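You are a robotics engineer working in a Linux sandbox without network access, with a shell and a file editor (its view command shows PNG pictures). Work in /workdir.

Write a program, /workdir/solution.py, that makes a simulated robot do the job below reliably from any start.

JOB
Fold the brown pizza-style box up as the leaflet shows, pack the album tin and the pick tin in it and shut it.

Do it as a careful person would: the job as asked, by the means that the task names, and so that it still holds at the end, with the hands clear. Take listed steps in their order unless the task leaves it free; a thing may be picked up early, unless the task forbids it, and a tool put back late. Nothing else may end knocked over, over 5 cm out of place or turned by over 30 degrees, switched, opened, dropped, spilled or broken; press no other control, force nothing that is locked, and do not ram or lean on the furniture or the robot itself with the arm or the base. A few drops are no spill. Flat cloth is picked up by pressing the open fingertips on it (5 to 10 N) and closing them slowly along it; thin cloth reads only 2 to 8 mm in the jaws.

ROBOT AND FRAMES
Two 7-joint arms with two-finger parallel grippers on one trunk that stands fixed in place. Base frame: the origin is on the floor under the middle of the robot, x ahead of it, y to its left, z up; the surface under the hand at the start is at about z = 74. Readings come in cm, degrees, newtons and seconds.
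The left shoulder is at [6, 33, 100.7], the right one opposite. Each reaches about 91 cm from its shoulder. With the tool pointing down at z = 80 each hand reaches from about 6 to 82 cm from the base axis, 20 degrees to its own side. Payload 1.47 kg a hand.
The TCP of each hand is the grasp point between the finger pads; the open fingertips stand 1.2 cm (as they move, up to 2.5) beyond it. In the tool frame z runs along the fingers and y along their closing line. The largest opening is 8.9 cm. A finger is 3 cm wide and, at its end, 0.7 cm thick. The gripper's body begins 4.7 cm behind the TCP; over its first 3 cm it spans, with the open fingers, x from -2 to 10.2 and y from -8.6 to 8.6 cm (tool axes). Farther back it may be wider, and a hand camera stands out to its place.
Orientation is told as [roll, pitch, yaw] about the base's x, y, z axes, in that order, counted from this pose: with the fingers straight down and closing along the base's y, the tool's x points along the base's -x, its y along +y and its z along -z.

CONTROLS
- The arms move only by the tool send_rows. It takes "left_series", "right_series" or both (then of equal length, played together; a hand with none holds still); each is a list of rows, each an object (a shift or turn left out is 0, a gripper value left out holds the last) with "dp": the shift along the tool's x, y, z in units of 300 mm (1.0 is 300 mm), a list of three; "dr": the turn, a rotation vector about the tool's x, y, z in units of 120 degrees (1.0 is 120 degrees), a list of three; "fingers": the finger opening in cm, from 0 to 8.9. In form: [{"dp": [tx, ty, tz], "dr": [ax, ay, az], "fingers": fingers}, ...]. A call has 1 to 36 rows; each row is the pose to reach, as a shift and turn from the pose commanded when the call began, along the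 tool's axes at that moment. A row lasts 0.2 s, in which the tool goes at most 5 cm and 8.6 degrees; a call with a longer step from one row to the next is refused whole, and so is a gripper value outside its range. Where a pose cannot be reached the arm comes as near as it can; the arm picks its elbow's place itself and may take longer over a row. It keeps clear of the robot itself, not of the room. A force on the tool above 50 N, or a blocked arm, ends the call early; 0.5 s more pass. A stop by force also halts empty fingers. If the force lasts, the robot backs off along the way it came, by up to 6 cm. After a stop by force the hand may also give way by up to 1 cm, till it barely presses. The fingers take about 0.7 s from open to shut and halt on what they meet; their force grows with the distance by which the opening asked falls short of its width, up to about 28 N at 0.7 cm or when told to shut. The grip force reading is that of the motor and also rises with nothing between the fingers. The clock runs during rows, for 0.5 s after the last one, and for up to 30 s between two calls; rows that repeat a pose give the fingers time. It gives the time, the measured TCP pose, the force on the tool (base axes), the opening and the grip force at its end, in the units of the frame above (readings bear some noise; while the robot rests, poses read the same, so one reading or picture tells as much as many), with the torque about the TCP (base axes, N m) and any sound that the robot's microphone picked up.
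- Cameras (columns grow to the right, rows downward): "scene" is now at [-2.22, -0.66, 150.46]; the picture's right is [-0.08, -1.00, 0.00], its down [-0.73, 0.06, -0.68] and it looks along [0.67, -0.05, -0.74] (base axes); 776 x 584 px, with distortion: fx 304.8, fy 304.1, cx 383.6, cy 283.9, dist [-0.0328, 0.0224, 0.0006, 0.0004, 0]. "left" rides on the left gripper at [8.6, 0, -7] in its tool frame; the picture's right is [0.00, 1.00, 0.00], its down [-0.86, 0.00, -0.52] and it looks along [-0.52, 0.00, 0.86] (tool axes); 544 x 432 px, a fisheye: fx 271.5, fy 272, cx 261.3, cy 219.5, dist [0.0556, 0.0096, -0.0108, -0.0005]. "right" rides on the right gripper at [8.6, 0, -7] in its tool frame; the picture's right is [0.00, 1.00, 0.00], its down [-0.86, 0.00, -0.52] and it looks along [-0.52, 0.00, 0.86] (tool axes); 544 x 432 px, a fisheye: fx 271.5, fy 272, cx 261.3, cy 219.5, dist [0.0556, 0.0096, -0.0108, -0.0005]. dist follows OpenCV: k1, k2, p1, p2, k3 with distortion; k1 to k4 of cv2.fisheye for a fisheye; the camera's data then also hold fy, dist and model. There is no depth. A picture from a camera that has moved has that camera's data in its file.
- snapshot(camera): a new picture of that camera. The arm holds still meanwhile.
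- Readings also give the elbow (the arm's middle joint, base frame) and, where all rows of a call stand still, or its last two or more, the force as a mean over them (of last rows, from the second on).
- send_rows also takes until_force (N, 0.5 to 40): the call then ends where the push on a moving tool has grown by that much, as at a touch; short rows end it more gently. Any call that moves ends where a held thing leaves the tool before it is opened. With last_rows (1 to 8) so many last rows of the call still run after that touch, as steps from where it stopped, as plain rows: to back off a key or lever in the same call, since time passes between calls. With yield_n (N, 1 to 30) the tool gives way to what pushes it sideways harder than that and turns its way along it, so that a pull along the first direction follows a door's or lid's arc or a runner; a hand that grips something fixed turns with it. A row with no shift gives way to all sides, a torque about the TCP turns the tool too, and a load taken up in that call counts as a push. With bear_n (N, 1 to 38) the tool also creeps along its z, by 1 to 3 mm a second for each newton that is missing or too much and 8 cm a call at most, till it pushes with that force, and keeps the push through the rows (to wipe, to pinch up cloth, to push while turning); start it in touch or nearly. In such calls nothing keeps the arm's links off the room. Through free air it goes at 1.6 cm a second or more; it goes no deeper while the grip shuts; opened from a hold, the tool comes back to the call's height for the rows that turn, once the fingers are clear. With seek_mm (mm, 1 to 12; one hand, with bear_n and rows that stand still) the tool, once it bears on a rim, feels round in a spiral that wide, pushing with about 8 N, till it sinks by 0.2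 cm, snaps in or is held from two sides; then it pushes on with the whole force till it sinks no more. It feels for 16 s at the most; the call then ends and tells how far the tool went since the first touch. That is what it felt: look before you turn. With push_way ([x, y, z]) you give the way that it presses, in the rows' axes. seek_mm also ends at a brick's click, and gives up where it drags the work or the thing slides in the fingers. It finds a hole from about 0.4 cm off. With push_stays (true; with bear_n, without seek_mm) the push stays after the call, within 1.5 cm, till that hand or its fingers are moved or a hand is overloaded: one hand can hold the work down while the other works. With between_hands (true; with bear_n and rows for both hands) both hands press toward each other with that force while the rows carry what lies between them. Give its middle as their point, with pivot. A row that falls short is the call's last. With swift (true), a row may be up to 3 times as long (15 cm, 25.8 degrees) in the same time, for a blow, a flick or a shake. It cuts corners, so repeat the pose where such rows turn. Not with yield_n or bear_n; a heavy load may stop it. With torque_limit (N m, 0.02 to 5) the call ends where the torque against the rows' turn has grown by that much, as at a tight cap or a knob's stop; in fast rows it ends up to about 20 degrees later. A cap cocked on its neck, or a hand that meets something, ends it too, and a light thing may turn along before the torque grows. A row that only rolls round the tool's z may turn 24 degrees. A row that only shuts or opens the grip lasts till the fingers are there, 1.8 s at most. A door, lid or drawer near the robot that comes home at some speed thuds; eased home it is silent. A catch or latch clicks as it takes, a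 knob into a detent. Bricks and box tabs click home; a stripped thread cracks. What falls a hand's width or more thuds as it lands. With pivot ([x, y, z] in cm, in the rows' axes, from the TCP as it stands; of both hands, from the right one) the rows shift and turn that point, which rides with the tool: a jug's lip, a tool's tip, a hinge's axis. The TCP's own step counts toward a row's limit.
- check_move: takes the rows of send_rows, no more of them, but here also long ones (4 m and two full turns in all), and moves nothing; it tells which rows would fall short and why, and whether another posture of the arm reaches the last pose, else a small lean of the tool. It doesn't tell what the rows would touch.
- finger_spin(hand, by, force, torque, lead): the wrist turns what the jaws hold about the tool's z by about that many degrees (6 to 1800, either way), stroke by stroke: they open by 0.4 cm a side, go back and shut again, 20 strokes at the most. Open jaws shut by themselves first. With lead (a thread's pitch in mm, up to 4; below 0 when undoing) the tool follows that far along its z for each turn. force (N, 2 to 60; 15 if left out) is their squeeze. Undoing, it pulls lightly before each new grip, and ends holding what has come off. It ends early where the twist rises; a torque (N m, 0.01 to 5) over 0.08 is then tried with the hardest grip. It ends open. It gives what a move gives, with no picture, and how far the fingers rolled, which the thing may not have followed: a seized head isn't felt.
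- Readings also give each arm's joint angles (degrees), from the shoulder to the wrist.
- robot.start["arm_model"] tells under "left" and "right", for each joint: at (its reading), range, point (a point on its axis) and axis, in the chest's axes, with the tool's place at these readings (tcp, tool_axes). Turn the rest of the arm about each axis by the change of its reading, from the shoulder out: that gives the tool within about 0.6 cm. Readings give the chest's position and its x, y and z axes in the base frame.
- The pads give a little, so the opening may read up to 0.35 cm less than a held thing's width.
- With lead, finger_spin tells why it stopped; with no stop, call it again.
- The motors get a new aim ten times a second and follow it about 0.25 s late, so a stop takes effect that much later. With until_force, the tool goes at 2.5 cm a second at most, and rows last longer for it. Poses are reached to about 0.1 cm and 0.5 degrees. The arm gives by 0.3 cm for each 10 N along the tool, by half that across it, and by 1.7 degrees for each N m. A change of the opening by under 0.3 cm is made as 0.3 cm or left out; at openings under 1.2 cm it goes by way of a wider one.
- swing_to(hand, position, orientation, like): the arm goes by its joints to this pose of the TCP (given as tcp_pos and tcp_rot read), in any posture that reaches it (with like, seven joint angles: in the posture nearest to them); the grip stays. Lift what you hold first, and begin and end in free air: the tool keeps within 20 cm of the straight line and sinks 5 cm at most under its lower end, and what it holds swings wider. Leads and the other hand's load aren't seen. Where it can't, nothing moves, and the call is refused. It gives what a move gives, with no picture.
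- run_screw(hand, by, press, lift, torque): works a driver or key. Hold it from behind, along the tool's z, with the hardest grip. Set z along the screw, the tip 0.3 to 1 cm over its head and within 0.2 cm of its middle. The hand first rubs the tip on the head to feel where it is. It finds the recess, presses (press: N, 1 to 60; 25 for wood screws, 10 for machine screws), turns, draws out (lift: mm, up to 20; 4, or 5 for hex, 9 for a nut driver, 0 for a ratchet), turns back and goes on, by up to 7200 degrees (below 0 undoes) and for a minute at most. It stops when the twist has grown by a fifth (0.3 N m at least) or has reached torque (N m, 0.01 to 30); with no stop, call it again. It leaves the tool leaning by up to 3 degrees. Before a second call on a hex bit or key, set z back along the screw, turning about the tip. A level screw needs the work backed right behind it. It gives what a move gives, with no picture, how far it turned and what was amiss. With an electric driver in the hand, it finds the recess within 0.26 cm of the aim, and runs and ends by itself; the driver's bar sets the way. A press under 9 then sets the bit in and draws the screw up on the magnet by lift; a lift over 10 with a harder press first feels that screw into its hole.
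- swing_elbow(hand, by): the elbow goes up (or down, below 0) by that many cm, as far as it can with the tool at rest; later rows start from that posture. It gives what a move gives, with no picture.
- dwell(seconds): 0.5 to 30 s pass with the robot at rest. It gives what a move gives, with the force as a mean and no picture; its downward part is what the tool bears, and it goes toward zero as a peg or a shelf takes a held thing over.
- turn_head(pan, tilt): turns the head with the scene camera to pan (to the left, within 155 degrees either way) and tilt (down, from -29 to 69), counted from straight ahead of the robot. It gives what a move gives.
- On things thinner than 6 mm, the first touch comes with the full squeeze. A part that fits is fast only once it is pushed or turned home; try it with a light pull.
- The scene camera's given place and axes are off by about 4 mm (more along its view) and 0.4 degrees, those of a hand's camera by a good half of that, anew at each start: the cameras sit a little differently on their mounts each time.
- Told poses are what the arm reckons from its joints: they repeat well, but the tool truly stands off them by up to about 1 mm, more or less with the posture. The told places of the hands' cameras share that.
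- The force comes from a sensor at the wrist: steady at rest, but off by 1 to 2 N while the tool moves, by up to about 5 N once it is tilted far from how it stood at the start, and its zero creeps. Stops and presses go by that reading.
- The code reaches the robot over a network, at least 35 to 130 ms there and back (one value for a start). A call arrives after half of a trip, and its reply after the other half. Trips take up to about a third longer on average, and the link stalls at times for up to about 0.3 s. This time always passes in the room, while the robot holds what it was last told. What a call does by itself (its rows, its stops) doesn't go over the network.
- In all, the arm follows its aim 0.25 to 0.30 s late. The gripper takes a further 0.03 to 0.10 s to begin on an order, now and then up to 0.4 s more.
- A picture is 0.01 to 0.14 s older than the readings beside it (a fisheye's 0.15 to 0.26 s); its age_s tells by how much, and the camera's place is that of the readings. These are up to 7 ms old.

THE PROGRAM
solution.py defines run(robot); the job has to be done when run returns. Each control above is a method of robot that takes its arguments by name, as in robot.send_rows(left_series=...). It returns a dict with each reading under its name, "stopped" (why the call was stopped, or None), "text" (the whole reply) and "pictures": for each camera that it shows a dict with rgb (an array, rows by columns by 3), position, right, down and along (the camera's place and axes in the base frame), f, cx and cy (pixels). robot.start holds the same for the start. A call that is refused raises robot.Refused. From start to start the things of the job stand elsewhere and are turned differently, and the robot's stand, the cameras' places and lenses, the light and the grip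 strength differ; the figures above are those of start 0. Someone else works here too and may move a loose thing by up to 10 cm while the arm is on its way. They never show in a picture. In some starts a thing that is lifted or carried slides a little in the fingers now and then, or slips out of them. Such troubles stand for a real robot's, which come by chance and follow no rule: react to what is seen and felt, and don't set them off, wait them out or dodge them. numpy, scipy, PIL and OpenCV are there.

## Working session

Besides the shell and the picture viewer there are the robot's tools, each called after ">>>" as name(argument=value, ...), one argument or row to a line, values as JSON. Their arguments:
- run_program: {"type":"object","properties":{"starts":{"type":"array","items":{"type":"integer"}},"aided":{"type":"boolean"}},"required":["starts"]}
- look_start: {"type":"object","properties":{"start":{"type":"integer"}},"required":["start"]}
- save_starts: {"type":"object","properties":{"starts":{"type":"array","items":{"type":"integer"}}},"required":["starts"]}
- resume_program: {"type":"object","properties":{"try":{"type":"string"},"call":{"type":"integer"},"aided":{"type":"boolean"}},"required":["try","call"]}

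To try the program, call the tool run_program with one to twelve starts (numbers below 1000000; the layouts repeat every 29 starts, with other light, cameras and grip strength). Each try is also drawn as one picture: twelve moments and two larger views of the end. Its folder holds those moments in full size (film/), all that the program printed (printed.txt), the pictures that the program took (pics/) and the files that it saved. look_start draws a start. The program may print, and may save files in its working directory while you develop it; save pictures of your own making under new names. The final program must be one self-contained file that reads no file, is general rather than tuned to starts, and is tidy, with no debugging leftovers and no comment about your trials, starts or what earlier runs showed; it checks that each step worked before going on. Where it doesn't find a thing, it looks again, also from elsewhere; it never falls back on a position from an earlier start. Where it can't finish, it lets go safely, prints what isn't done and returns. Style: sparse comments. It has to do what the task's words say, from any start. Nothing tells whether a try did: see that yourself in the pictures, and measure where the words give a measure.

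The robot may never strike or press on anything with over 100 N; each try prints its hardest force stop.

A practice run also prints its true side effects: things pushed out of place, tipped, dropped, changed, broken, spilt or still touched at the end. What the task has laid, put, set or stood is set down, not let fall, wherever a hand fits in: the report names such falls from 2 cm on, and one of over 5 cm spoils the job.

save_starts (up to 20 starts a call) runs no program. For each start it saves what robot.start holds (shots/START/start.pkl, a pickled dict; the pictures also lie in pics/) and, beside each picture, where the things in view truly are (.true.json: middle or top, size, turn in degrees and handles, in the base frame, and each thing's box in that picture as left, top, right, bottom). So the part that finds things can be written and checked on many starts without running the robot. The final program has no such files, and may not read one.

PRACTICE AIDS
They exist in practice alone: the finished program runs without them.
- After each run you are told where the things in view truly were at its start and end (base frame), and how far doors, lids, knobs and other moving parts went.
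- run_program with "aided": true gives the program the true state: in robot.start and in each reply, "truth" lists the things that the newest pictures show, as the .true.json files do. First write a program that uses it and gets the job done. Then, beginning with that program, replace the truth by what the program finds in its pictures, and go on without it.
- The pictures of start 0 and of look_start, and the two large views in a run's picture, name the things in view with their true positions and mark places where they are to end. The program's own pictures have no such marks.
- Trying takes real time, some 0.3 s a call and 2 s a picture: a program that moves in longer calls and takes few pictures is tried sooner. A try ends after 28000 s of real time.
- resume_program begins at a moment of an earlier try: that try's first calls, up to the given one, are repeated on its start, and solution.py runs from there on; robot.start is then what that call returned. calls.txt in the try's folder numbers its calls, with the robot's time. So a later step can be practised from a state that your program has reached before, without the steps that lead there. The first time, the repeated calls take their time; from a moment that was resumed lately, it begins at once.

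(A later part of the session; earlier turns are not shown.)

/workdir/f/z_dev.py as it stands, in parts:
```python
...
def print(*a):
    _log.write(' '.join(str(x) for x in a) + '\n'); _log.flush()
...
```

```bash
cd /workdir; sed -n 850,1252p solution.py
```

```text
        middle = self.box(0, -6, 22)
        self.rig.head_for(20, **{h: Pose(middle + 12 * SIDE[h] * Y, upright(80 * SIDE[h])) for h in HANDS})
        self.eyes.calibrate(views + self.eyes.take(*HANDS))

    def fold_side(self, facing):
        """Folds up the side that is nearer to the robot when the box faces that way."""
        def fold(n):
            self.bring(self.station(facing))
            box, R = self.box, upright(0, 40, 0)
            self.rig.travel(left=Pose([self.edge - 3.5, box.o[1] + 6, TABLE + 14], R))
            self.hold("right", 2 * facing, -4 * facing, lean=25)
            self.bend({("side", -facing): 78})
            self.fold("left", box(-9.2 * facing, 2.5 * facing), -facing * box.u, R, 4.2, 142, 5 + 5 * n)

        self.until(lambda: self.angle("side", -facing) > 68, fold, "a side doesn't stay up")

    def fold_sides(self):
        for facing in (self.facing, -self.facing):
            self.fold_side(facing)

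    def fold_ear_pair(self, sv, peak, least):
        def open_ones():
            return [su for su in (1, -1) if self.angle("ear", su, sv) < least]

        def fold(n):
            self.bring(self.station(-1), slack=2)
            hand, holder = HANDS[::-sv]
            ears = open_ones()
            self.hold(holder, 0, -3.5 * sv, lean=25)
            self.bend({("ear", su, sv): least + 6 for su in ears})
            for su in ears:
                path = [behind_ear(self.box, su, sv, t) for t in np.linspace(-20, peak + 4 * n, 22)]
                self.rig.travel(**{hand: path[0]})
                self.sweep(hand, path, 4 + 5 * n)
                self.rig.rise(hand)

        self.until(lambda: not open_ones(), fold, "an ear doesn't stay in")

    def fold_ears(self):
        self.fold_ear_pair(1, peak=148, least=77)
        self.fold_ear_pair(-1, peak=166, least=87)

    def raise_front(self):
        def stand_by():
            self.bring(self.station(-1), 15, 1.0)
            R = upright(-100, 40, 80)
            self.rig.travel(right=at(self.box(8.3, 24, 12), R))
            return self.box, R

        def top(n):
            box, R = stand_by()
            self.hold("left", -0.5, 10, force=18)
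            self.bend({"top": 60})
            self.fold("right", box(8.3, 13.2), box.v, R, 4.3, 120, 2 + 3 * n)

        def wall(n):
            box, R = stand_by()
            self.hold("left", -1, -4, lean=15)
            self.bend({"front": 45})
            self.fold("right", box(8.3, 7.7), box.v, R, 4.0, 90, 2 + 3 * n, clear=7.5)
            self.rig.move("right", self.rig.aim["right"].shifted(box.v * 5 + Z * 2))

        self.until(lambda: self.angle("top") > 45, top, "the front wall's top doesn't take its bend")
        self.until(lambda: self.angle("front") > 35, wall, "the front wall doesn't take its bend")

    def roll_front(self):
        rig = self.rig

        def locked():
            return self.angle("front") > 75 and "click" in rig.sounds

        def steady():
            """Bearing on the back ears stands the sides upright, which keeps the front ears under the wall's top."""
            R = upright(self.box.yaw - 90, 12, self.box.yaw + 90)
            self.touch("left", at(self.box(0, -7.1, 6.4), R, [0, 0, reach(8.9)], 8.9), 15)
            self.bend({k: 90 for k in ("front",) + SIDES})

        def roll():
            box = self.box
            steps = [np.r_[a, a + polar(gap, 125)] for a, gap in
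                     ((np.array([14.5, 1.8]), 8.8), (np.array([10.8, 1.8]), 8.8), (on_wall(65, 4), 8.8),
                      (on_wall(88, 4.2), 8.8), (on_wall(88, 4.2), 5.8))]
            steps += [np.r_[on_wall(90, a), on_inner(angle, b)] for angle, a, b in
                      ((70, 3.8, 3.5), (90, 3.4, 3.5), (110, 3, 3.8), (125, 2.6, 4.1), (135, 2.2, 4.3),
                       (145, 1.6, 4.5), (155, 1.2, 4.6))]
            first = jaws(box, steps[0][:2], steps[0][2:])
            rig.travel(right=first.shifted(box.v * 3))
            steady()
            self.eyes.state.update({k: 90.0 for k in SANDWICH})
            rig.move("right", first)
            for a, b in zip(steps, steps[1:]):
                rig.move("right", *[jaws(box, p[:2], p[2:]) for p in glide([a, b], 0.4)])

        def pinch(z, tilt=-2, width=1.0):
            return at(self.box(0, 7.85 - width / 2, z), upright(wrap(self.box.yaw, 180), tilt, self.box.yaw - 90))

        def rock():
            """Rocking the pinch walks the tabs over the bottom."""
            for tilt in [-2] + [12, -2] * 20:
                rig.move("right", pinch(1.3, tilt, rig.width("right")), angle=4)
                if tilt < 0 and (rig.width("right") < 1.05 or "click" in rig.sounds):
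                    return

        def stroke(z):
            """A pinch that slides down the wall draws the tabs into their slots."""
            rig.grip("right", 2.5)
            rig.move("right", pinch(z).opened(2.5))
            rig.grip("right", 0.0)
            rig.attempt("right", pinch(z - 2), step=0.3, until_force=36)

        def lock(_):
            if self.angle("front") < 75:
                rig.sounds = ""
                roll()
            else:
                rig.travel(right=pinch(1.3, 0, 3.6).opened(4.5))
                steady()
            rig.grip("right", 0.0)
            for n, z in enumerate((3.2, 3.7, 2.7, 3.7, 3.2, 3.7)):
                if n == 0 or rig.width("right") > 1.05 and "click" not in rig.sounds:
                    rock()
                if "click" in rig.sounds or rig.width("right") > 1.1:
                    break
                stroke(z)
            rig.grip("right", 3.0)
            self.look()
            if self.angle("front") > 75:
                self.bend({"front": 90})
                self.touch("right", at(self.box(0, 7.15, 6.2), upright(wrap(self.box.yaw + 90))), 20)

        self.eyes.locked = SANDWICH
        self.until(locked, lock, "the inner wall doesn't lock", 5)
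        self.eyes.locked += ("front",) + SIDES
        self.eyes.state.update({k: 90.0 for k in self.eyes.locked})

    def lid_station(self):
        """Where the lid lies on the right, its near corner over the table's edge."""
        return Frame(self.edge + 6.2, 10, -6)

    def fold_wing(self, facing, station):
        def fold(n):
            self.bring(station, -20, 1.5)
            box, R, (hand, holder) = self.box, upright(0, 40, 0), HANDS[::facing]
            self.rig.travel(**{holder: at(box(2 * facing, -30, 18), upright(0)),
                               hand: at(box(-15 * facing, -15, 12), R)})
            self.hold(holder, 2 * facing, -22)
            self.bend({("wing", -facing): 92})
            self.fold(hand, box(-8.7 * facing, -19.5), -facing * box.u, R, 3.2, 167 + 3 * n, 5 + 5 * n)

        self.until(lambda: self.angle("wing", -facing) > 87, fold, "a wing doesn't stay up")

    def fold_lid(self):
        def flap(n):
            self.bring(self.lid_station(), -30, 1.5)
            box, R = self.box, upright(-100, 40, 80)
            self.rig.travel(right=at(box(-6, -37, 12), R))
            self.hold("left", 0, -19)
            self.bend({"flap": 50})
            self.fold("right", box(-6, -27.2), -box.v, R, 3.4, 95 + 5 * n, 0.5)

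        self.fold_wing(-1, self.station(-1))
        self.fold_wing(1, self.lid_station())
        self.until(lambda: self.angle("flap") > 40, flap, "the flap doesn't stay up")

    def raise_back(self):
        rig = self.rig

        def fold(n):
            self.bring(self.lid_station(), -25, 1.5)
            box, R = self.box, upright(-100, 40, 80)
            crease, out = box(-6.3, -7.6), -box.v
            a, q = arc(crease, out, R, 17.5, 0), at(box(0, 7.35, 2.5), upright(box.yaw), gap=4.0)
            rig.travel(left=q.shifted(Z * 8), right=a.shifted(out * 7 + Z * 3))
            self.confirm("left")
            rig.move("left", q)
            rig.grip("left", 0.0)
            self.bend({"back": 40})
            rig.move("right", a.shifted(out * 7 - Z * 2.5), a.shifted(-Z * 2.5), step=2, until_force=12)
            rig.move("right", *[arc(crease, out, R, 17.5, t) for t in range(-4, 102, 5)])
            rig.wait(2 + 3 * n)
            rig.move("right", *[arc(crease, out, R, 17.5, t) for t in range(95, 25, -5)])
            rig.move("right", rig.aim["right"].shifted(out * 8))
            rig.move("right", Pose([45, -35, TABLE + 22], R))
            rig.grip("left", 3.5)

        self.until(lambda: self.angle("back") > 30, fold, "the back wall doesn't stay up")

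    def bring_to_pack(self):
        """Slides the box by its front wall to where it stands wholly on the table."""
        rig, goal = self.rig, Frame(max(self.edge + 10.5, 50), 0, 0)

        def shift(_):
            box = self.box
            q = at(box(0, 7.35, 2.5), upright(box.yaw), gap=4.0)
            rig.travel(22, left=q.shifted(Z * 8), right=parked("right"))
            self.confirm("left")
            rig.move("left", q)
            rig.grip("left", 0.0)
            there = box.carried(rig.aim["left"], goal)
            self.eyes.expect(goal)
            rig.attempt("left", rig.aim["left"].shifted(Z * 0.3), there.shifted(Z * 0.3), there, step=1.5)
            rig.grip("left", 3.5)

        self.until(lambda: np.linalg.norm(self.box.o - goal.o) < 2 and abs(self.box.yaw) < 6, shift,
                   "the box doesn't stay where it is put")

    def over_tin(self, hand, p, z, heading=None):
        """Fingertips over a point, leaning outwards as far as the arm's reach needs."""
        outwards = bearing(p - shoulder(hand))
        lean = np.interp(np.linalg.norm(p - shoulder(hand)), [66, 84, 88], [10, 38, 48])
        return at(p + Z * z, upright(outwards, lean, outwards), [-HALF_FINGER, 0, 2.5], 2.0)

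    def peer(self, hand, tin, point):
        q = self.over_tin(hand, point, tin.height)
        self.rig.travel(20, **{hand: q.shifted(-12 * q.R[:, 2]).opened(8.9)})
        return self.eyes.tin(tin, hand, Frame(*point[:2], 0), 13)

    def spot(self, tin):
        """Finds a tin from the head, with the arms out of the way, or else from above: the box may hide it."""
        for u, v in ((14, 0), (0, 0), (18, -16), (18, 16), (30, 4), (30, -24), (26, 26)):
            self.park()
            point = self.box(u, v)
            place = (self.eyes.tin(tin, "scene", Frame(self.edge + 25, self.corner - 32, 0), 35)
                     or self.peer(nearer_hand(point), tin, point))
            if place:
                return place
        raise Lost(f"the {tin.name} can't be found")

    def approach(self, hand, tin, point):
        """Brings a hand's camera before a tin and follows it till it lies where it was last seen."""
        for _ in range(4):
            place = self.peer(hand, tin, point)
            if place is None:
                break
            if np.linalg.norm(place.o - point) < 3:
                return place
            point = place.o
        raise Trouble(f"the {tin.name} isn't where it was")

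    def pull(self, hand, tin, place, goal):
        """Draws a tin along under a fingertip."""
        rig = self.rig
        rig.move(hand, self.over_tin(hand, place.o, 6.5))
        rig.attempt(hand, self.over_tin(hand, place.o, tin.height), step=0.5, until_force=4)
        rig.press(hand, 4)
        q = rig.aim[hand]
        z = (q.p + q.R @ [-HALF_FINGER, 0, 2.5])[2] - TABLE
        rig.attempt(hand, *[self.over_tin(hand, p, z) for p in glide([place.o, goal], 1.0)],
                    bear_n=4, push_way=(q.R.T @ -Z).tolist())
        rig.rise(hand)
        return self.approach(hand, tin, goal)

    def inside(self, place):
        u, v, _ = np.abs(self.box.local(place.o))
        return u < 9.2 and v < 7.7

    def draw_near(self, hand, tin, place):
        """Gets a tin within reach of the upright hand, with room for the fingers beside it."""
        box = self.box
        for _ in range(3):
            if self.inside(place):
                goal = box(*tin.berth)
                ready = np.linalg.norm(place.o - goal) < 0.8
            else:
                y = min(SIDE[hand] * np.clip(SIDE[hand] * place.o[1], 10, 33), self.corner - 6)
                goal = np.array([box.o[0] + 16.7, y, TABLE])
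                ready = np.linalg.norm(place.o - shoulder(hand)) < 69 and box.local(place.o)[0] > 15
            if ready:
                break
            place = self.pull(hand, tin, place, goal)
        return place

    def holds(self, hand, tin):
        return abs(self.rig.width(hand) - tin.width) < 0.5

    def pick_up(self, hand, tin, place):
        rig, inside = self.rig, self.inside(place)
        q = astride(tin, place(0, 0, 0.3 + 0.3 * inside), wrap(place.yaw, 180)).opened(tin.width + 2.4 - inside)
        rig.travel(**{hand: q.shifted(Z * 7)})
        seen = self.eyes.tin(tin, hand, place, 6)
        if seen is None or np.linalg.norm(seen.o - place.o) > 0.8:
            raise Trouble(f"the {tin.name} isn't where it was")
        rig.move(hand, q.shifted(Z * 2.5))
        rig.move(hand, q, step=0.5, until_force=6)
        rig.grip(hand, 0.0)
        if not self.holds(hand, tin):
            raise Trouble(f"the {tin.name} isn't in the fingers")

    def put_in(self, hand, tin, place):
        """Carries the held tin low, takes it over the far wall and sets it down by touch."""
        def over(u, z):
            return astride(tin, self.box(u, v, z), self.box.yaw + np.copysign(90, wrap(place.yaw, 180)))

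        rig, (u, v) = self.rig, tin.berth
        way = [] if self.inside(place) else [over(15.5, 2.8), over(15.5, 6.7), over(4, 6.7)]
        if rig.attempt(hand, rig.aim[hand].shifted(Z * 2.5), *way, over(u, 4), step=2.5):
            raise Trouble(f"the {tin.name} was lost on the way")
        if self.holds(hand, tin):
            rig.attempt(hand, over(u, 0.0), step=0.35, until_force=3)
        if not self.holds(hand, tin):
            raise Trouble(f"the {tin.name} slipped out of the fingers")
        rig.grip(hand, tin.width + 1)
        rig.rise(hand, height=16)
        return self.eyes.tin(tin, hand, Frame(*self.box(u, v)[:2], 0), 6)

    def pack(self, tin):
        def packed():
            return seen is not None and np.linalg.norm(seen.o - self.box(*tin.berth)) < 1.5

        def fetch(_):
            nonlocal seen
            seen = None
            self.bring_to_pack()
            found = self.spot(tin).o
            hand = nearer_hand(found)
            place = self.draw_near(hand, tin, self.approach(hand, tin, found))
            self.pick_up(hand, tin, place)
            seen = self.put_in(hand, tin, place)

        seen = None
        self.until(packed, fetch, f"the {tin.name} doesn't get into the box", 6)

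    def shut(self):
        rig = self.rig

        def cage(lid, flap, tilt=None):
            """One fingertip on the flap and one on the lid, which sets both their angles."""
            a = on_flap(lid, flap, 2.3)
            if tilt is not None:
                return jaws(self.box, a, a + polar(4, 180 - tilt))
            c, s = polar(2.3, flap)
            return jaws(self.box, a, on_lid(lid, 14.3 + c - np.sqrt(16 - s * s)))

        def home(lid, tilt):
            b = on_lid(lid, 10.8)
            return jaws(self.box, b - polar(4, 180 - tilt), b)

        def tuck(n):
            box, back, lid = self.box, self.angle("back"), self.angle("lid")
            R, out = upright(box.yaw - 90, 40, box.yaw + 90), -box.v

            def under(back, lid):
                crease = box(-1.5, *(np.array([-7.6, 0]) + polar(5.3, 180 - back)))
                return arc(crease, out, R, 12.2 - lid / 24, back + lid)

            a = under(back, lid - 18)
            rig.travel(23, right=a.shifted(out * 7))
            top = at(box(0, 7.35, 6.1), upright(box.yaw + 90, 55, box.yaw - 90), [HALF_FINGER, 0, 2.45])
            self.touch("left", top, 8, 5)
            self.bend({"back": 90, "lid": 90})
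            rig.move("right", a, *[under(t, lid) for t in np.linspace(back, 90, 6)], step=2)
            rig.move("right", *[under(90, t) for t in np.linspace(lid, 58, 7)], step=1)
            rig.resync("left")
            off, q = rig.aim["left"], cage(58, 50, 22)
            rig.move("left", off.shifted(Z + box.v), off.shifted(2 * Z + 7 * box.v), step=1.5)
            rig.move("left", q.shifted(9 * box.v + 4 * Z), q.shifted(4 * Z))
            rig.move("left", q, cage(61, 62, 22), step=0.8)
            stop = at(box(0, -7.8, 2.5), upright(box.yaw - 90), [-HALF_FINGER, 0, 2.45])
            rig.move("right", rig.aim["right"].shifted(out * 10), stop.shifted(out * 2))
            rig.move("right", stop, step=0.7)
            for q in [cage(*k) for k in ((62, 65), (63, 80), (64, 95), (64, 108), (65, 118 + 3 * n))]:
                rig.move("left", q, step=0.4, angle=4)
            closing = [home(*k) for k in ((79, 19), (82, 13), (85, 6), (87, 2), (88.5, -1))]
            for q in [cage(71, 119), cage(76, 113)] + closing:
                rig.move("left", q, step=0.4, angle=4, until_force=12)
            rig.attempt("left", home(90, -1), step=0.2, until_force=6)
            rig.wait(3)
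            rig.move("left", rig.aim["left"].shifted(Z * 2), step=0.4)
            rig.move("right", stop.shifted(out * 3), step=0.7)
            self.eyes.state["flap"] = 90

        def ajar():
            return 180 - self.angle("lid") - self.angle("back")

        def close(n):
            if ajar() > 15:
                return tuck(n)
            self.touch("left", at(self.box(0, 4, 6.3 + 0.2 * ajar()), upright(0)), 6)
            self.bend({"lid": 91})

        self.until(lambda: ajar() < 4, close, "the lid doesn't stay shut")

    def steps(self):
        return [("find the box", self.survey), ("bring it to the table's edge", self.calibrate),
                ("fold the sides up", self.fold_sides), ("fold the ears in", self.fold_ears),
                ("raise the front wall", self.raise_front), ("roll and lock the inner wall", self.roll_front),
                ("fold the lid's wings and flap", self.fold_lid), ("raise the back wall", self.raise_back),
                *[(f"pack the {tin.name}", lambda tin=tin: self.pack(tin)) for tin in TINS],
                ("shut the lid", self.shut)]


def run(robot):
    job = Job(robot)
    steps = job.steps()
    try:
        while steps:
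            steps[0][1]()
            del steps[0]
        print("The box is folded, packed and shut.")
    except Exception as reason:
        job.rig.let_go()
        job.rig.rise(*HANDS, height=24)
        print(f"Stopped: {reason}. Not done: {'; '.join(name for name, _ in steps)}.")
```

```bash
cd /workdir; python3 - <<'E'
for s in (315,317,308):
    L=[l.split() for l in open(f'runs/062_start{s}/calls.txt')]
    t0=0;out=[]
    for n,t,_,name in [l[:4] for l in L]:
        t=float(t)
        if name=='send_rows': out.append(f'{t-t0:.1f}')
        elif name=='snapshot': out.append(f'S')
        elif name=='dwell': out.append(f'[{n}@{t:.0f}]d{t-t0:.0f}')
        else: out.append(name)
        t0=t
    print(s,' '.join(out)); print()
E
ls runs/062_start317/pics | head -100 | tr '\n' ' '; ls runs/062_start315/film runs/062_start317/film
```

```text
315 1.4 swing_to swing_to [4@10]d1 S [6@12]d2 S S S 1.2 2.0 [12@17]d1 S S 2.5 1.6 6.1 1.5 1.8 [20@32]d1 S S 3.3 1.6 1.8 1.4 2.6 [28@44]d1 S S 1.3 1.3 [33@48]d1 S S 3.5 [37@53]d1 S S 3.6 3.1 [42@61]d1 S 1.3 1.7 1.8 4.2 5.3 [49@81]d6 2.1 1.1 1.3 2.3 [54@89]d1 S S 3.0 3.3 [59@97]d1 S 1.3 1.3 7.5 1.3 1.0 3.1 0.9 2.1 [69@117]d1 S S 2.7 1.7 [74@123]d1 S 1.3 1.8 2.0 4.2 5.3 [81@143]d6 2.0 1.3 1.3 2.4 [86@152]d1 S S 3.3 [90@156]d1 S 1.7 1.7 2.2 5.1 [96@172]d5 2.2 1.2 2.2 5.1 [101@187]d5 2.1 1.3 1.4 2.0 [106@195]d1 S S 3.1 [110@200]d1 S 1.3 1.7 3.1 5.9 [116@216]d5 2.1 1.1 2.5 5.1 [121@232]d5 2.1 1.1 1.3 1.9 [126@239]d1 S S 5.7 2.5 [131@249]d1 S 1.4 1.7 1.4 0.9 4.2 4.7 [139@266]d3 1.9 1.1 1.3 3.9 [144@275]d1 S S 4.8 2.1 [149@284]d1 S 1.3 1.7 1.5 5.6 3.7 [156@300]d3 1.5 1.1 1.3 1.3 3.9 [162@311]d1 S S 4.1 3.3 [167@320]d1 S 1.2 1.6 1.2 2.7 1.7 1.6 2.1 2.2 2.1 1.5 1.2 1.8 1.0 1.9 1.6 1.9 1.6 1.3 1.1 1.5 1.5 1.6 1.5 1.7 1.5 1.5 1.5 1.5 1.4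 2.1 1.5 1.6 1.5 1.5 1.5 1.6 1.5 2.1 2.0 1.5 0.9 1.1 2.1 1.5 1.4 3.4 [215@396]d1 S S 5.6 [219@403]d1 S 1.3 1.7 1.1 3.8 [225@412]d1 S S 3.7 3.3 [230@421]d1 S 1.2 1.3 1.7 1.3 1.1 2.9 1.6 2.3 [240@435]d1 S S 3.0 1.7 [245@442]d1 S 1.3 1.7 2.1 4.5 6.1 [252@463]d6 2.3 1.1 1.3 2.9 0.9 [258@473]d1 S S 3.4 3.4 0.8 [264@482]d1 S 1.2 1.3 7.3 1.1 1.3 2.6 0.9 2.9 [274@502]d1 S S 2.9 1.7 [279@508]d1 S 1.4 1.6 1.7 1.7 4.8 6.1 [287@531]d6 2.3 1.2 1.3 3.0 swing_to [293@544]d1 S S 4.7 2.5 [298@552]d1 S 1.3 1.7 1.5 4.2 3.7 [305@566]d1 1.5 1.1 1.3 3.9 [310@575]d1 S S 5.0 [314@582]d1 S 1.1 1.3 5.7 5.1 [320@598]d3 3.5 1.0 1.7 1.1 1.5 3.7 [327@611]d1 S S 4.1 [331@617]d1 S 1.1 1.3 3.1 1.3 1.3 2.5 [339@628]d1 S S 3.2 [343@633]d1 S 3.4 [346@638]d1 S 2.6 [349@642]d1 S 1.8 1.7 2.6 6.1 3.0 1.1 1.3 [358@661]d1 S 1.0 3.3 [362@666]d1 S S 3.3 0.9 [367@672]d1 S 3.3 [370@676]d1 S 1.9 3.5 1.7 2.5 1.3 1.6 [378@690]d1 S 2.9 [381@694]d1 S 1.7 1.7 2.7 3.9 3.1 1.1 1.3 [390@711]d1 S 1.0 3.2 swing_to [395@719]d1 S S 4.5 3.8 [400@728]d1 S 1.1 1.7 3.9 3.9 1.9 3.5 2.1 2.6 1.3 1.9 1.1 1.0 1.1 1.2 1.4 1.5 1.3 0.9 0.9 1.1 0.9 1.0 1.1 [425@770]d4 1.7 1.7 1.3 3.4 [430@780]d1 S S

317 1.4 swing_to swing_to [4@10]d1 S [6@12]d1 S S S 1.1 1.8 [12@16]d1 S S 2.5 1.4 3.6 1.0 2.1 [20@28]d1 S S 1.2 1.3 [25@32]d1 S S 3.4 [29@36]d1 S S 3.5 3.0 [34@44]d1 S 1.3 1.6 1.9 4.2 5.2 [41@64]d6 2.0 1.8 1.3 2.4 [46@73]d1 S S 3.3 3.4 [51@81]d1 S 1.0 1.2 7.5 1.2 1.1 2.8 1.6 3.0 [61@101]d1 S S 2.3 2.0 [66@107]d1 S 1.3 1.6 2.4 4.9 5.2 [73@128]d6 2.0 1.0 1.2 2.2 [78@135]d1 S S 3.8 3.2 [83@144]d1 S 1.2 1.2 7.4 1.0 1.2 3.0 0.8 2.8 [93@164]d1 S S 2.3 [97@167]d1 S 1.2 1.6 2.2 5.0 [103@182]d5 2.8 1.2 2.3 5.0 [108@198]d5 2.0 1.0 2.0 2.3 [113@206]d1 S S 3.5 [117@211]d1 S 1.4 1.6 2.4 5.0 [123@226]d5 2.0 1.2 2.8 5.8 [128@242]d5 2.0 1.0 1.2 2.6 [133@250]d1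 S S 5.4 3.2 [138@260]d1 S 1.2 1.6 1.4 4.2 4.6 [145@276]d3 1.8 1.8 2.0 3.8 [150@286]d1 S S 4.6 2.2 [155@294]d1 S 1.2 1.6 1.4 5.6 3.6 [162@310]d3 1.4 1.0 1.0 1.2 4.6 [168@321]d1 S S 3.7 3.5 [173@329]d1 S 1.0 1.6 0.8 2.7 1.6 1.4 2.0 1.6 1.4 1.6 1.0 1.2 1.7 1.1 1.6 1.0 1.6 1.5 1.2 1.0 1.5 1.4 1.9 1.4 2.0 1.4 1.9 1.6 1.1 0.9 1.0 1.9 1.0 0.8 1.4 2.0 1.1 1.4 1.0 1.5 0.9 3.4 [217@392]d1 S S 4.2 3.3 [222@400]d1 S 1.1 1.6 1.2 0.8 1.4 0.8 1.2 2.0 1.0 0.9 1.0 2.0 1.0 0.8 1.0 1.9 1.1 0.8 1.2 2.0 1.0 1.4 3.4 [247@432]d1 S S 5.7 [251@439]d1 S 1.0 1.6 1.1 3.4 [257@447]d1 S S 3.8 1.6 [262@454]d1 S 1.2 1.6 1.7 4.1 6.0 [269@474]d6 2.2 1.0 1.4 2.9 [274@483]d1 S S 3.7 3.2 [279@491]d1 S 1.0 1.2 7.3 1.0 1.1 2.8 0.8 3.0 [289@510]d1 S S 2.7 1.6 [294@516]d1 S 1.2 1.6 1.7 4.2 6.0 [301@536]d6 2.3 1.8 1.4 3.6 swing_to [307@548]d1 S S 4.7 2.5 0.8 [313@557]d1 S 2.1 1.6 1.4 4.1 3.6 [320@571]d1 1.4 1.8 1.4 3.8 [325@581]d1 S S 4.9 [329@587]d1 S 1.0 1.3 5.6 5.1 [335@603]d3 3.4 1.0 2.4 1.3 1.9 3.7 [342@617]d1 S S 4.4 [346@623]d1 S 1.1 1.2 2.4 1.2 1.2 2.2 [354@634]d1 S S 3.2 [358@638]d1 S 3.3 0.8 [362@643]d1 S 1.6 2.6 1.7 3.2 1.1 1.6 [370@656]d1 S 3.2 [373@661]d1 S 1.0 1.6 2.6 4.4 3.0 1.0 1.2 [382@677]d1 S 0.9 3.2 swing_to [387@684]d1 S S 3.1 [391@688]d1 S 2.8 [394@692]d1 S 1.7 2.6 1.6 2.8 1.2 1.5 [402@704]d1 S 2.0 [405@708]d1 S 1.7 1.7 2.3 5.3 2.9 1.1 1.2 [414@725]d1 S 0.9 3.2 [418@730]d1 S S 4.2 3.7 [423@739]d1 S 1.1 1.6 3.8 3.8 1.8 4.2 2.8 2.2 1.2 1.6 1.1 1.0 1.1 1.0 1.4 1.4 1.2 1.0 1.0 1.1 0.8 0.8 1.1 [448@781]d4 1.6 1.6 1.3 3.4 [453@790]d1 S S

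308 1.4 swing_to swing_to [4@10]d1 S [6@11]d1 S S S 1.3 2.5 [12@16]d1 S S 3.4 2.3 1.4 6.8 1.4 3.0 [21@36]d1 S S 2.6 0.8 1.4 2.2 1.2 2.0 [30@47]d1 S S 1.1 1.2 [35@51]d1 S S 3.4 [39@56]d1 S S 3.4 3.0 [44@64]d1 S 1.5 1.6 1.6 4.1 5.3 [51@83]d6 2.1 1.1 1.4 2.3 [56@91]d1 S S 2.3 3.3 [61@98]d1 S 1.0 1.3 7.2 1.0 1.2 3.0 0.8 1.8 [71@117]d1 S S 3.2 1.6 [76@123]d1 S 1.3 1.6 1.8 4.9 5.2 [83@143]d6 2.0 1.2 1.3 2.4 [88@151]d1 S S 3.0 [92@156]d1 S 1.4 1.6 2.2 5.1 [98@171]d5 2.0 1.0 2.3 5.1 [103@186]d5 2.0 1.1 1.4 2.0 [108@193]d1 S S 3.2 [112@198]d1 S 1.3 1.6 2.3 5.1 [118@213]d5 2.0 1.2 3.0 5.8 [123@229]d5 2.0 1.7 2.0 2.0 [128@238]d1 S S 5.0 2.6 [133@247]d1 S 1.4 1.6 1.4 4.3 4.6 [140@263]d3 1.8 1.2 1.4 3.8 [145@272]d1 S S 4.6 2.0 [150@280]d1 S 1.3 1.6 1.4 5.5 3.7 [157@296]d3 1.4 1.1 1.0 1.4 4.0 [163@306]d1 S S 3.7 3.2 [168@315]d1 S 1.1 1.6 0.8 2.6 1.6 1.5 2.0 1.6 1.4 1.4 2.0 1.0 1.0 1.5 1.1 1.0 1.0 1.3 1.6 1.4 0.8 1.1 2.0 1.9 1.2 3.4 [196@355]d1 S S 6.1 [200@362]d1 S 1.0 1.6 1.2 3.6 [206@371]d1 S S 2.8 3.2 [211@378]d1 S 1.3 1.4 1.6 1.0 1.2 2.8 0.8 1.8 [221@391]d1 S S 2.9 1.6 [226@397]d1 S 1.5 1.6 1.6 4.2 6.0 [233@418]d6 2.2 1.0 1.3 2.8 [238@426]d1 S S 4.2 3.3 [243@435]d1 S 1.1 1.2 7.2 1.3 1.0 2.6 1.6 2.3 [253@454]d1 S S 2.8 0.8 1.6 [259@461]d1 S 1.3 1.6 1.6 4.2 6.0 [266@481]d6 2.2 1.0 1.3 3.0 [271@490]d1 S S 4.8 2.4 [276@498]d1 S 1.3 1.6 1.4 4.2 3.6 [283@512]d1 1.4 1.7 1.4 4.6 [288@522]d1 S S 4.9 [292@528]d1 S 1.1 1.3 5.6 5.0 [298@544]d3 3.5 1.0 1.6 1.3 1.3 3.7 [305@557]d1 S S 5.1 [309@564]d1 S 1.1 1.4 2.4 1.3 1.3 3.0 [317@575]d1 S S 3.1 [321@580]d1 S 4.2 [324@585]d1 S 2.4 3.4 1.6 1.6 1.8 2.1 [332@599]d1 S 2.9 [335@603]d1 S 0.9 1.6 1.7 3.9 3.1 1.0 1.2 [344@618]d1 S 0.9 3.2 [348@623]d1 S S 3.1 [352@628]d1 S 3.4 [355@632]d1 S 2.3 2.7 1.6 3.8 1.0 2.2 [363@647]d1 S 2.4 1.6 [367@652]d1 S 1.7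 1.7 1.7 4.2 2.9 1.1 1.2 [376@668]d1 S 0.9 3.2 [380@673]d1 S S 4.3 3.6 [385@682]d1 S 1.1 1.7 3.8 3.8 1.8 3.6 2.0 2.5 1.2 1.6 1.0 1.1 1.0 1.0 1.4 1.4 1.7 0.9 0.8 1.8 0.9 0.8 1.0 [410@724]d4 1.7 1.6 1.2 3.4 [415@733]d1 S S

000_left.json 000_left.png 000_right.json 000_right.png 000_scene.json 000_scene.png 007_scene.json 007_scene.png 009_scene.json 009_scene.png 010_left.json 010_left.png 011_right.json 011_right.png 015_left.json 015_left.png 016_right.json 016_right.png 025_left.json 025_left.png 026_right.json 026_right.png 031_left.json 031_left.png 032_right.json 032_right.png 036_left.json 036_left.png 037_right.json 037_right.png 042_right.json 042_right.png 058_left.json 058_left.png 059_right.json 059_right.png 064_right.json 064_right.png 078_left.json 078_left.png 079_right.json 079_right.png 084_right.json 084_right.png 099_left.json 099_left.png 100_right.json 100_right.png 105_left.json 105_left.png 117_left.json 117_left.png 118_right.json 118_right.png 121_left.json 121_left.png 141_left.json 141_left.png 142_right.json 142_right.png 145_right.json 145_right.png 164_left.json 164_left.png 165_right.json 165_right.png 170_left.json 170_left.png 183_left.json 183_left.png 184_right.json 184_right.png 189_left.json 189_left.png 203_left.json 203_left.png 204_right.json 204_right.png 209_left.json 209_left.png 256_left.json 256_left.png 257_right.json 257_right.png 261_left.json 261_left.png 288_left.json 288_left.png 289_right.json 289_right.png 292_right.json 292_right.png 299_left.json 299_left.png 300_right.json 300_right.png 304_left.json 304_left.png 317_left.json 317_left.png runs/062_start315/film:
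00_0s.png
01_28s.png
02_53s.png
03_96s.png
04_145s.png
05_212s.png
06_266s.png
07_370s.png
08_508s.png
09_633s.png
10_672s.png
11_780s.png

runs/062_start317/film:
00_0s.png
01_24s.png
02_64s.png
03_90s.png
04_135s.png
05_193s.png
06_273s.png
07_381s.png
08_531s.png
09_622s.png
10_688s.png
11_790s.png
```

>>> run_program(
  starts=[583,584,586,587,590,591,593,595,596,597,599,601],
)

```text
start 583: the program ran to its end; ended at 767 s after 455 calls; force stops 0; side effects: none; picture: runs/063_start583/film.png
truly, at the start (base frame, cm): brown pizza-style box middle [61.3, 4.5, 74.1], turned 175.0 degrees; album tin middle [81.9, 6.1, 74.9], turned 75.0 degrees; brown pizza-style box inside top [61.3, 4.3, 74.3], turned 175.0 degrees; pick tin middle [81.7, -4.9, 74.8], turned 71.0 degrees; brown pizza-style box right front ear middle [50.4, 15.7, 74.1], turned to -0.0 degrees (shut 90.0, open 0.0); brown pizza-style box right side middle [49.5, 5.5, 74.1], turned to 0.0 degrees (shut 90.0, open 0.0); brown pizza-style box right lid wing middle [48.9, -15.0, 74.1], turned to 0.0 degrees (shut 90.0, open 0.0); brown pizza-style box right back ear middle [48.7, -4.7, 74.1], turned to 0.0 degrees (shut 90.0, open 0.0); brown pizza-style box front wall middle [62.1, 14.8, 74.1], turned to -0.0 degrees (shut 90.0, open 0.0); brown pizza-style box wall top middle [62.4, 17.8, 74.1], turned to -0.0 degrees (shut 90.0, open 0.0); brown pizza-style box inner wall middle [62.6, 20.7, 74.1], turned to -0.0 degrees (shut 90.0, open 0.0); brown pizza-style box lid flap middle [58.9, -24.9, 74.1], turned to 0.0 degrees (shut 90.0, open 0.0); brown pizza-style box lid middle [59.7, -15.5, 74.1], turned to 0.0 degrees (shut 90.0, open 0.0); brown pizza-style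 box back wall middle [60.5, -5.8, 74.1], turned to -0.0 degrees (shut 90.0, open 0.0); brown pizza-style box left lid wing middle [70.3, -16.7, 74.1], turned to 0.0 degrees (shut 90.0, open 0.0); brown pizza-style box left front ear middle [73.9, 13.8, 74.1], turned to -0.0 degrees (shut 90.0, open 0.0)
truly, at the end (base frame, cm): brown pizza-style box middle [50.6, 0.4, 74.1], turned 180.0 degrees; brown pizza-style box wall top middle [50.6, 7.8, 79.5], turned to 89.4 degrees (shut 90.0, open 0.0); brown pizza-style box front wall middle [50.6, 8.1, 76.8], turned to 89.5 degrees (shut 90.0, open 0.0); brown pizza-style box lid flap middle [50.6, 7.0, 77.1], turned to 86.7 degrees (shut 90.0, open 0.0); brown pizza-style box inner wall middle [50.6, 7.4, 76.8], turned to 89.9 degrees (shut 90.0, open 0.0); brown pizza-style box lid middle [50.6, -0.3, 79.4], turned to 93.1 degrees (shut 90.0, open 0.0); brown pizza-style box left front ear middle [56.8, 7.8, 76.8], turned to 89.6 degrees (shut 90.0, open 0.0); brown pizza-style box left lid wing middle [59.2, 0.0, 77.3], turned to 92.7 degrees (shut 90.0, open 0.0); brown pizza-style box right lid wing middle [42.0, 0.0, 77.3], turned to 93.7 degrees (shut 90.0, open 0.0); brown pizza-style box left side middle [59.7, 0.4, 76.8], turned to 90.5 degrees (shut 90.0, open 0.0); brown pizza-style box back wall middle [50.6, -7.3, 76.8], turned to 87.7 degrees (shut 90.0, open 0.0); brown pizza-style box right side middle [41.5, 0.5, 76.8], turned to 91.1 degrees (shut 90.0, open 0.0); brown pizza-style box left back ear middle [56.8, -6.9, 76.8], turned to 89.5 degrees (shut 90.0, open 0.0); mallet stick middle [75.8, 27.6, 75.9], turned -90.0 degrees; mallet stick middle [75.8, 32.5, 75.9], turned -90.0 degrees; stick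 rest middle [75.8, 30.0, 75.0], turned -90.0 degrees
truly, parts that move: brown pizza-style box right front ear turns from 90 (shut) to 0 (open) degrees: -0 at the start, -3.4 to 140.4 on the way, 89.6 at the end; brown pizza-style box right side turns from 90 (shut) to 0 (open) degrees: 0 at the start, 0 to 136.2 on the way, 91.1 at the end; brown pizza-style box right lid wing turns from 90 (shut) to 0 (open) degrees: 0 at the start, 0 to 160.7 on the way, 93.7 at the end; brown pizza-style box right back ear turns from 90 (shut) to 0 (open) degrees: 0 at the start, -3.4 to 160.1 on the way, 89.5 at the end; brown pizza-style box front wall turns from 90 (shut) to 0 (open) degrees: -0 at the start, -0 to 90.5 on the way, 89.5 at the end; brown pizza-style box wall top turns from 90 (shut) to 0 (open) degrees: -0 at the start, -0 to 111.3 on the way, 89.4 at the end; brown pizza-style box inner wall turns from 90 (shut) to 0 (open) degrees: -0 at the start, -0 to 110.8 on the way, 89.9 at the end; brown pizza-style box lid flap turns from 90 (shut) to 0 (open) degrees: 0 at the start, 0 to 107.7 on the way, 86.7 at the end
the album tin was lost on the way; looking again
The box is folded, packed and shut.

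start 584: the program ran to its end; ended at 750 s after 426 calls; force stops 0; side effects: none; picture: runs/063_start584/film.png
truly, at the start (base frame, cm): brown pizza-style box middle [59.3, -16.6, 74.1], turned 170.0 degrees; album tin middle [79.6, 3.0, 74.9], turned 77.0 degrees; brown pizza-style box inside top [59.3, -16.7, 74.3], turned 170.0 degrees; pick tin middle [82.7, -14.6, 74.8], turned 39.0 degrees; brown pizza-style box right lid wing middle [45.1, -34.7, 74.1], turned to 0.0 degrees (shut 90.0, open 0.0); brown pizza-style box right back ear middle [45.9, -24.5, 74.1], turned to 0.0 degrees (shut 90.0, open 0.0); brown pizza-style box lid middle [55.7, -36.4, 74.1], turned to 0.0 degrees (shut 90.0, open 0.0); brown pizza-style box back wall middle [57.5, -26.7, 74.1], turned to -0.0 degrees (shut 90.0, open 0.0); brown pizza-style box lid flap middle [54.0, -45.6, 74.1], turned to 0.0 degrees (shut 90.0, open 0.0); brown pizza-style box right side middle [47.7, -14.4, 74.1], turned to 0.0 degrees (shut 90.0, open 0.0); brown pizza-style box left lid wing middle [66.2, -38.6, 74.1], turned to 0.0 degrees (shut 90.0, open 0.0); brown pizza-style box right front ear middle [49.6, -4.4, 74.1], turned to -0.0 degrees (shut 90.0, open 0.0); brown pizza-style box left back ear middle [69.1, -28.8, 74.1], turned to 0.0 degrees (shut 90.0, open 0.0); brown pizza-style box inner wall middle [62.3, -0.6, 74.1], turned to -0.0 degrees (shut 90.0, open 0.0); brown pizza-style box wall top middle [61.7, -3.5, 74.1], turned to -0.0 degrees (shut 90.0, open 0.0); brown pizza-style box front wall middle [61.2, -6.4, 74.1], turned to -0.0 degrees (shut 90.0, open 0.0)
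truly, at the end (base frame, cm): brown pizza-style box middle [50.5, 0.3, 74.1], turned 180.0 degrees; brown pizza-style box wall top middle [50.5, 7.6, 79.5], turned to 88.7 degrees (shut 90.0, open 0.0); brown pizza-style box lid flap middle [50.5, 6.8, 77.1], turned to 86.9 degrees (shut 90.0, open 0.0); brown pizza-style box front wall middle [50.5, 8.0, 76.8], turned to 89.5 degrees (shut 90.0, open 0.0); brown pizza-style box inner wall middle [50.5, 7.3, 76.9], turned to 90.6 degrees (shut 90.0, open 0.0); brown pizza-style box lid middle [50.5, -0.4, 79.4], turned to 92.9 degrees (shut 90.0, open 0.0); brown pizza-style box left front ear middle [56.7, 7.6, 76.8], turned to 89.6 degrees (shut 90.0, open 0.0); brown pizza-style box left lid wing middle [59.1, -0.1, 77.4], turned to 92.1 degrees (shut 90.0, open 0.0); brown pizza-style box right lid wing middle [41.9, -0.1, 77.4], turned to 93.2 degrees (shut 90.0, open 0.0); brown pizza-style box back wall middle [50.4, -7.5, 76.8], turned to 87.6 degrees (shut 90.0, open 0.0); brown pizza-style box left side middle [59.6, 0.3, 76.8], turned to 90.5 degrees (shut 90.0, open 0.0); brown pizza-style box right side middle [41.4, 0.3, 76.8], turned to 91.1 degrees (shut 90.0, open 0.0); brown pizza-style box left back ear middle [56.6, -7.1, 76.8], turned to 89.5 degrees (shut 90.0, open 0.0); mallet stick middle [75.8, 27.6, 75.9], turned -90.0 degrees; mallet stick middle [75.8, 32.5, 75.9], turned -90.0 degrees; stick rest middle [75.8, 30.0, 75.0], turned -90.0 degrees
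truly, parts that move: brown pizza-style box right lid wing turns from 90 (shut) to 0 (open) degrees: 0 at the start, 0 to 159.7 on the way, 93.2 at the end; brown pizza-style box right back ear turns from 90 (shut) to 0 (open) degrees: 0 at the start, -2.1 to 160.7 on the way, 89.5 at the end; brown pizza-style box lid turns from 90 (shut) to 0 (open) degrees: 0 at the start, -0.1 to 92.9 on the way, 92.9 at the end; brown pizza-style box back wall turns from 90 (shut) to 0 (open) degrees: -0 at the start, -0.2 to 90.6 on the way, 87.6 at the end; brown pizza-style box lid flap turns from 90 (shut) to 0 (open) degrees: 0 at the start, 0 to 109.8 on the way, 86.9 at the end; brown pizza-style box right side turns from 90 (shut) to 0 (open) degrees: 0 at the start, 0 to 135.9 on the way, 91.1 at the end; brown pizza-style box left lid wing turns from 90 (shut) to 0 (open) degrees: 0 at the start, 0 to 157.9 on the way, 92.1 at the end; brown pizza-style box right front ear turns from 90 (shut) to 0 (open) degrees: -0 at the start, -2.1 to 140.4 on the way, 89.6 at the end
The box is folded, packed and shut.

start 586: the program ran to its end; ended at 770 s after 429 calls; force stops 1, the hardest at 50 N; side effects: none; picture: runs/063_start586/film.png
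truly, at the start (base frame, cm): brown pizza-style box middle [58.1, -1.9, 74.1], turned -163.0 degrees; album tin middle [76.3, 19.7, 74.9], turned 56.0 degrees; brown pizza-style box inside top [58.1, -2.1, 74.3], turned -163.0 degrees; pick tin middle [78.2, 7.2, 74.8], turned -119.0 degrees; brown pizza-style box right back ear middle [49.7, -15.1, 74.1], turned to 0.0 degrees (shut 90.0, open 0.0); brown pizza-style box right side middle [46.8, -5.3, 74.1], turned to 0.0 degrees (shut 90.0, open 0.0); mallet stick middle [75.8, 37.6, 75.9], turned -90.0 degrees; brown pizza-style box inner wall middle [53.4, 13.7, 74.1], turned to -0.0 degrees (shut 90.0, open 0.0); mallet stick middle [75.8, 42.4, 75.9], turned -90.0 degrees; brown pizza-style box right lid wing middle [53.7, -24.6, 74.1], turned to 0.0 degrees (shut 90.0, open 0.0); brown pizza-style box back wall middle [61.1, -11.8, 74.1], turned to -0.0 degrees (shut 90.0, open 0.0); brown pizza-style box wall top middle [54.3, 10.8, 74.1], turned to -0.0 degrees (shut 90.0, open 0.0); stick rest middle [75.8, 40.0, 75.0], turned -90.0 degrees; brown pizza-style box right front ear middle [43.8, 4.5, 74.1], turned to -0.0 degrees (shut 90.0, open 0.0); mallet head middle [69.8, 49.5, 75.1], turned 90.0 degrees; mallet head middle [64.3, 52.5, 75.1], turned 90.0 degrees
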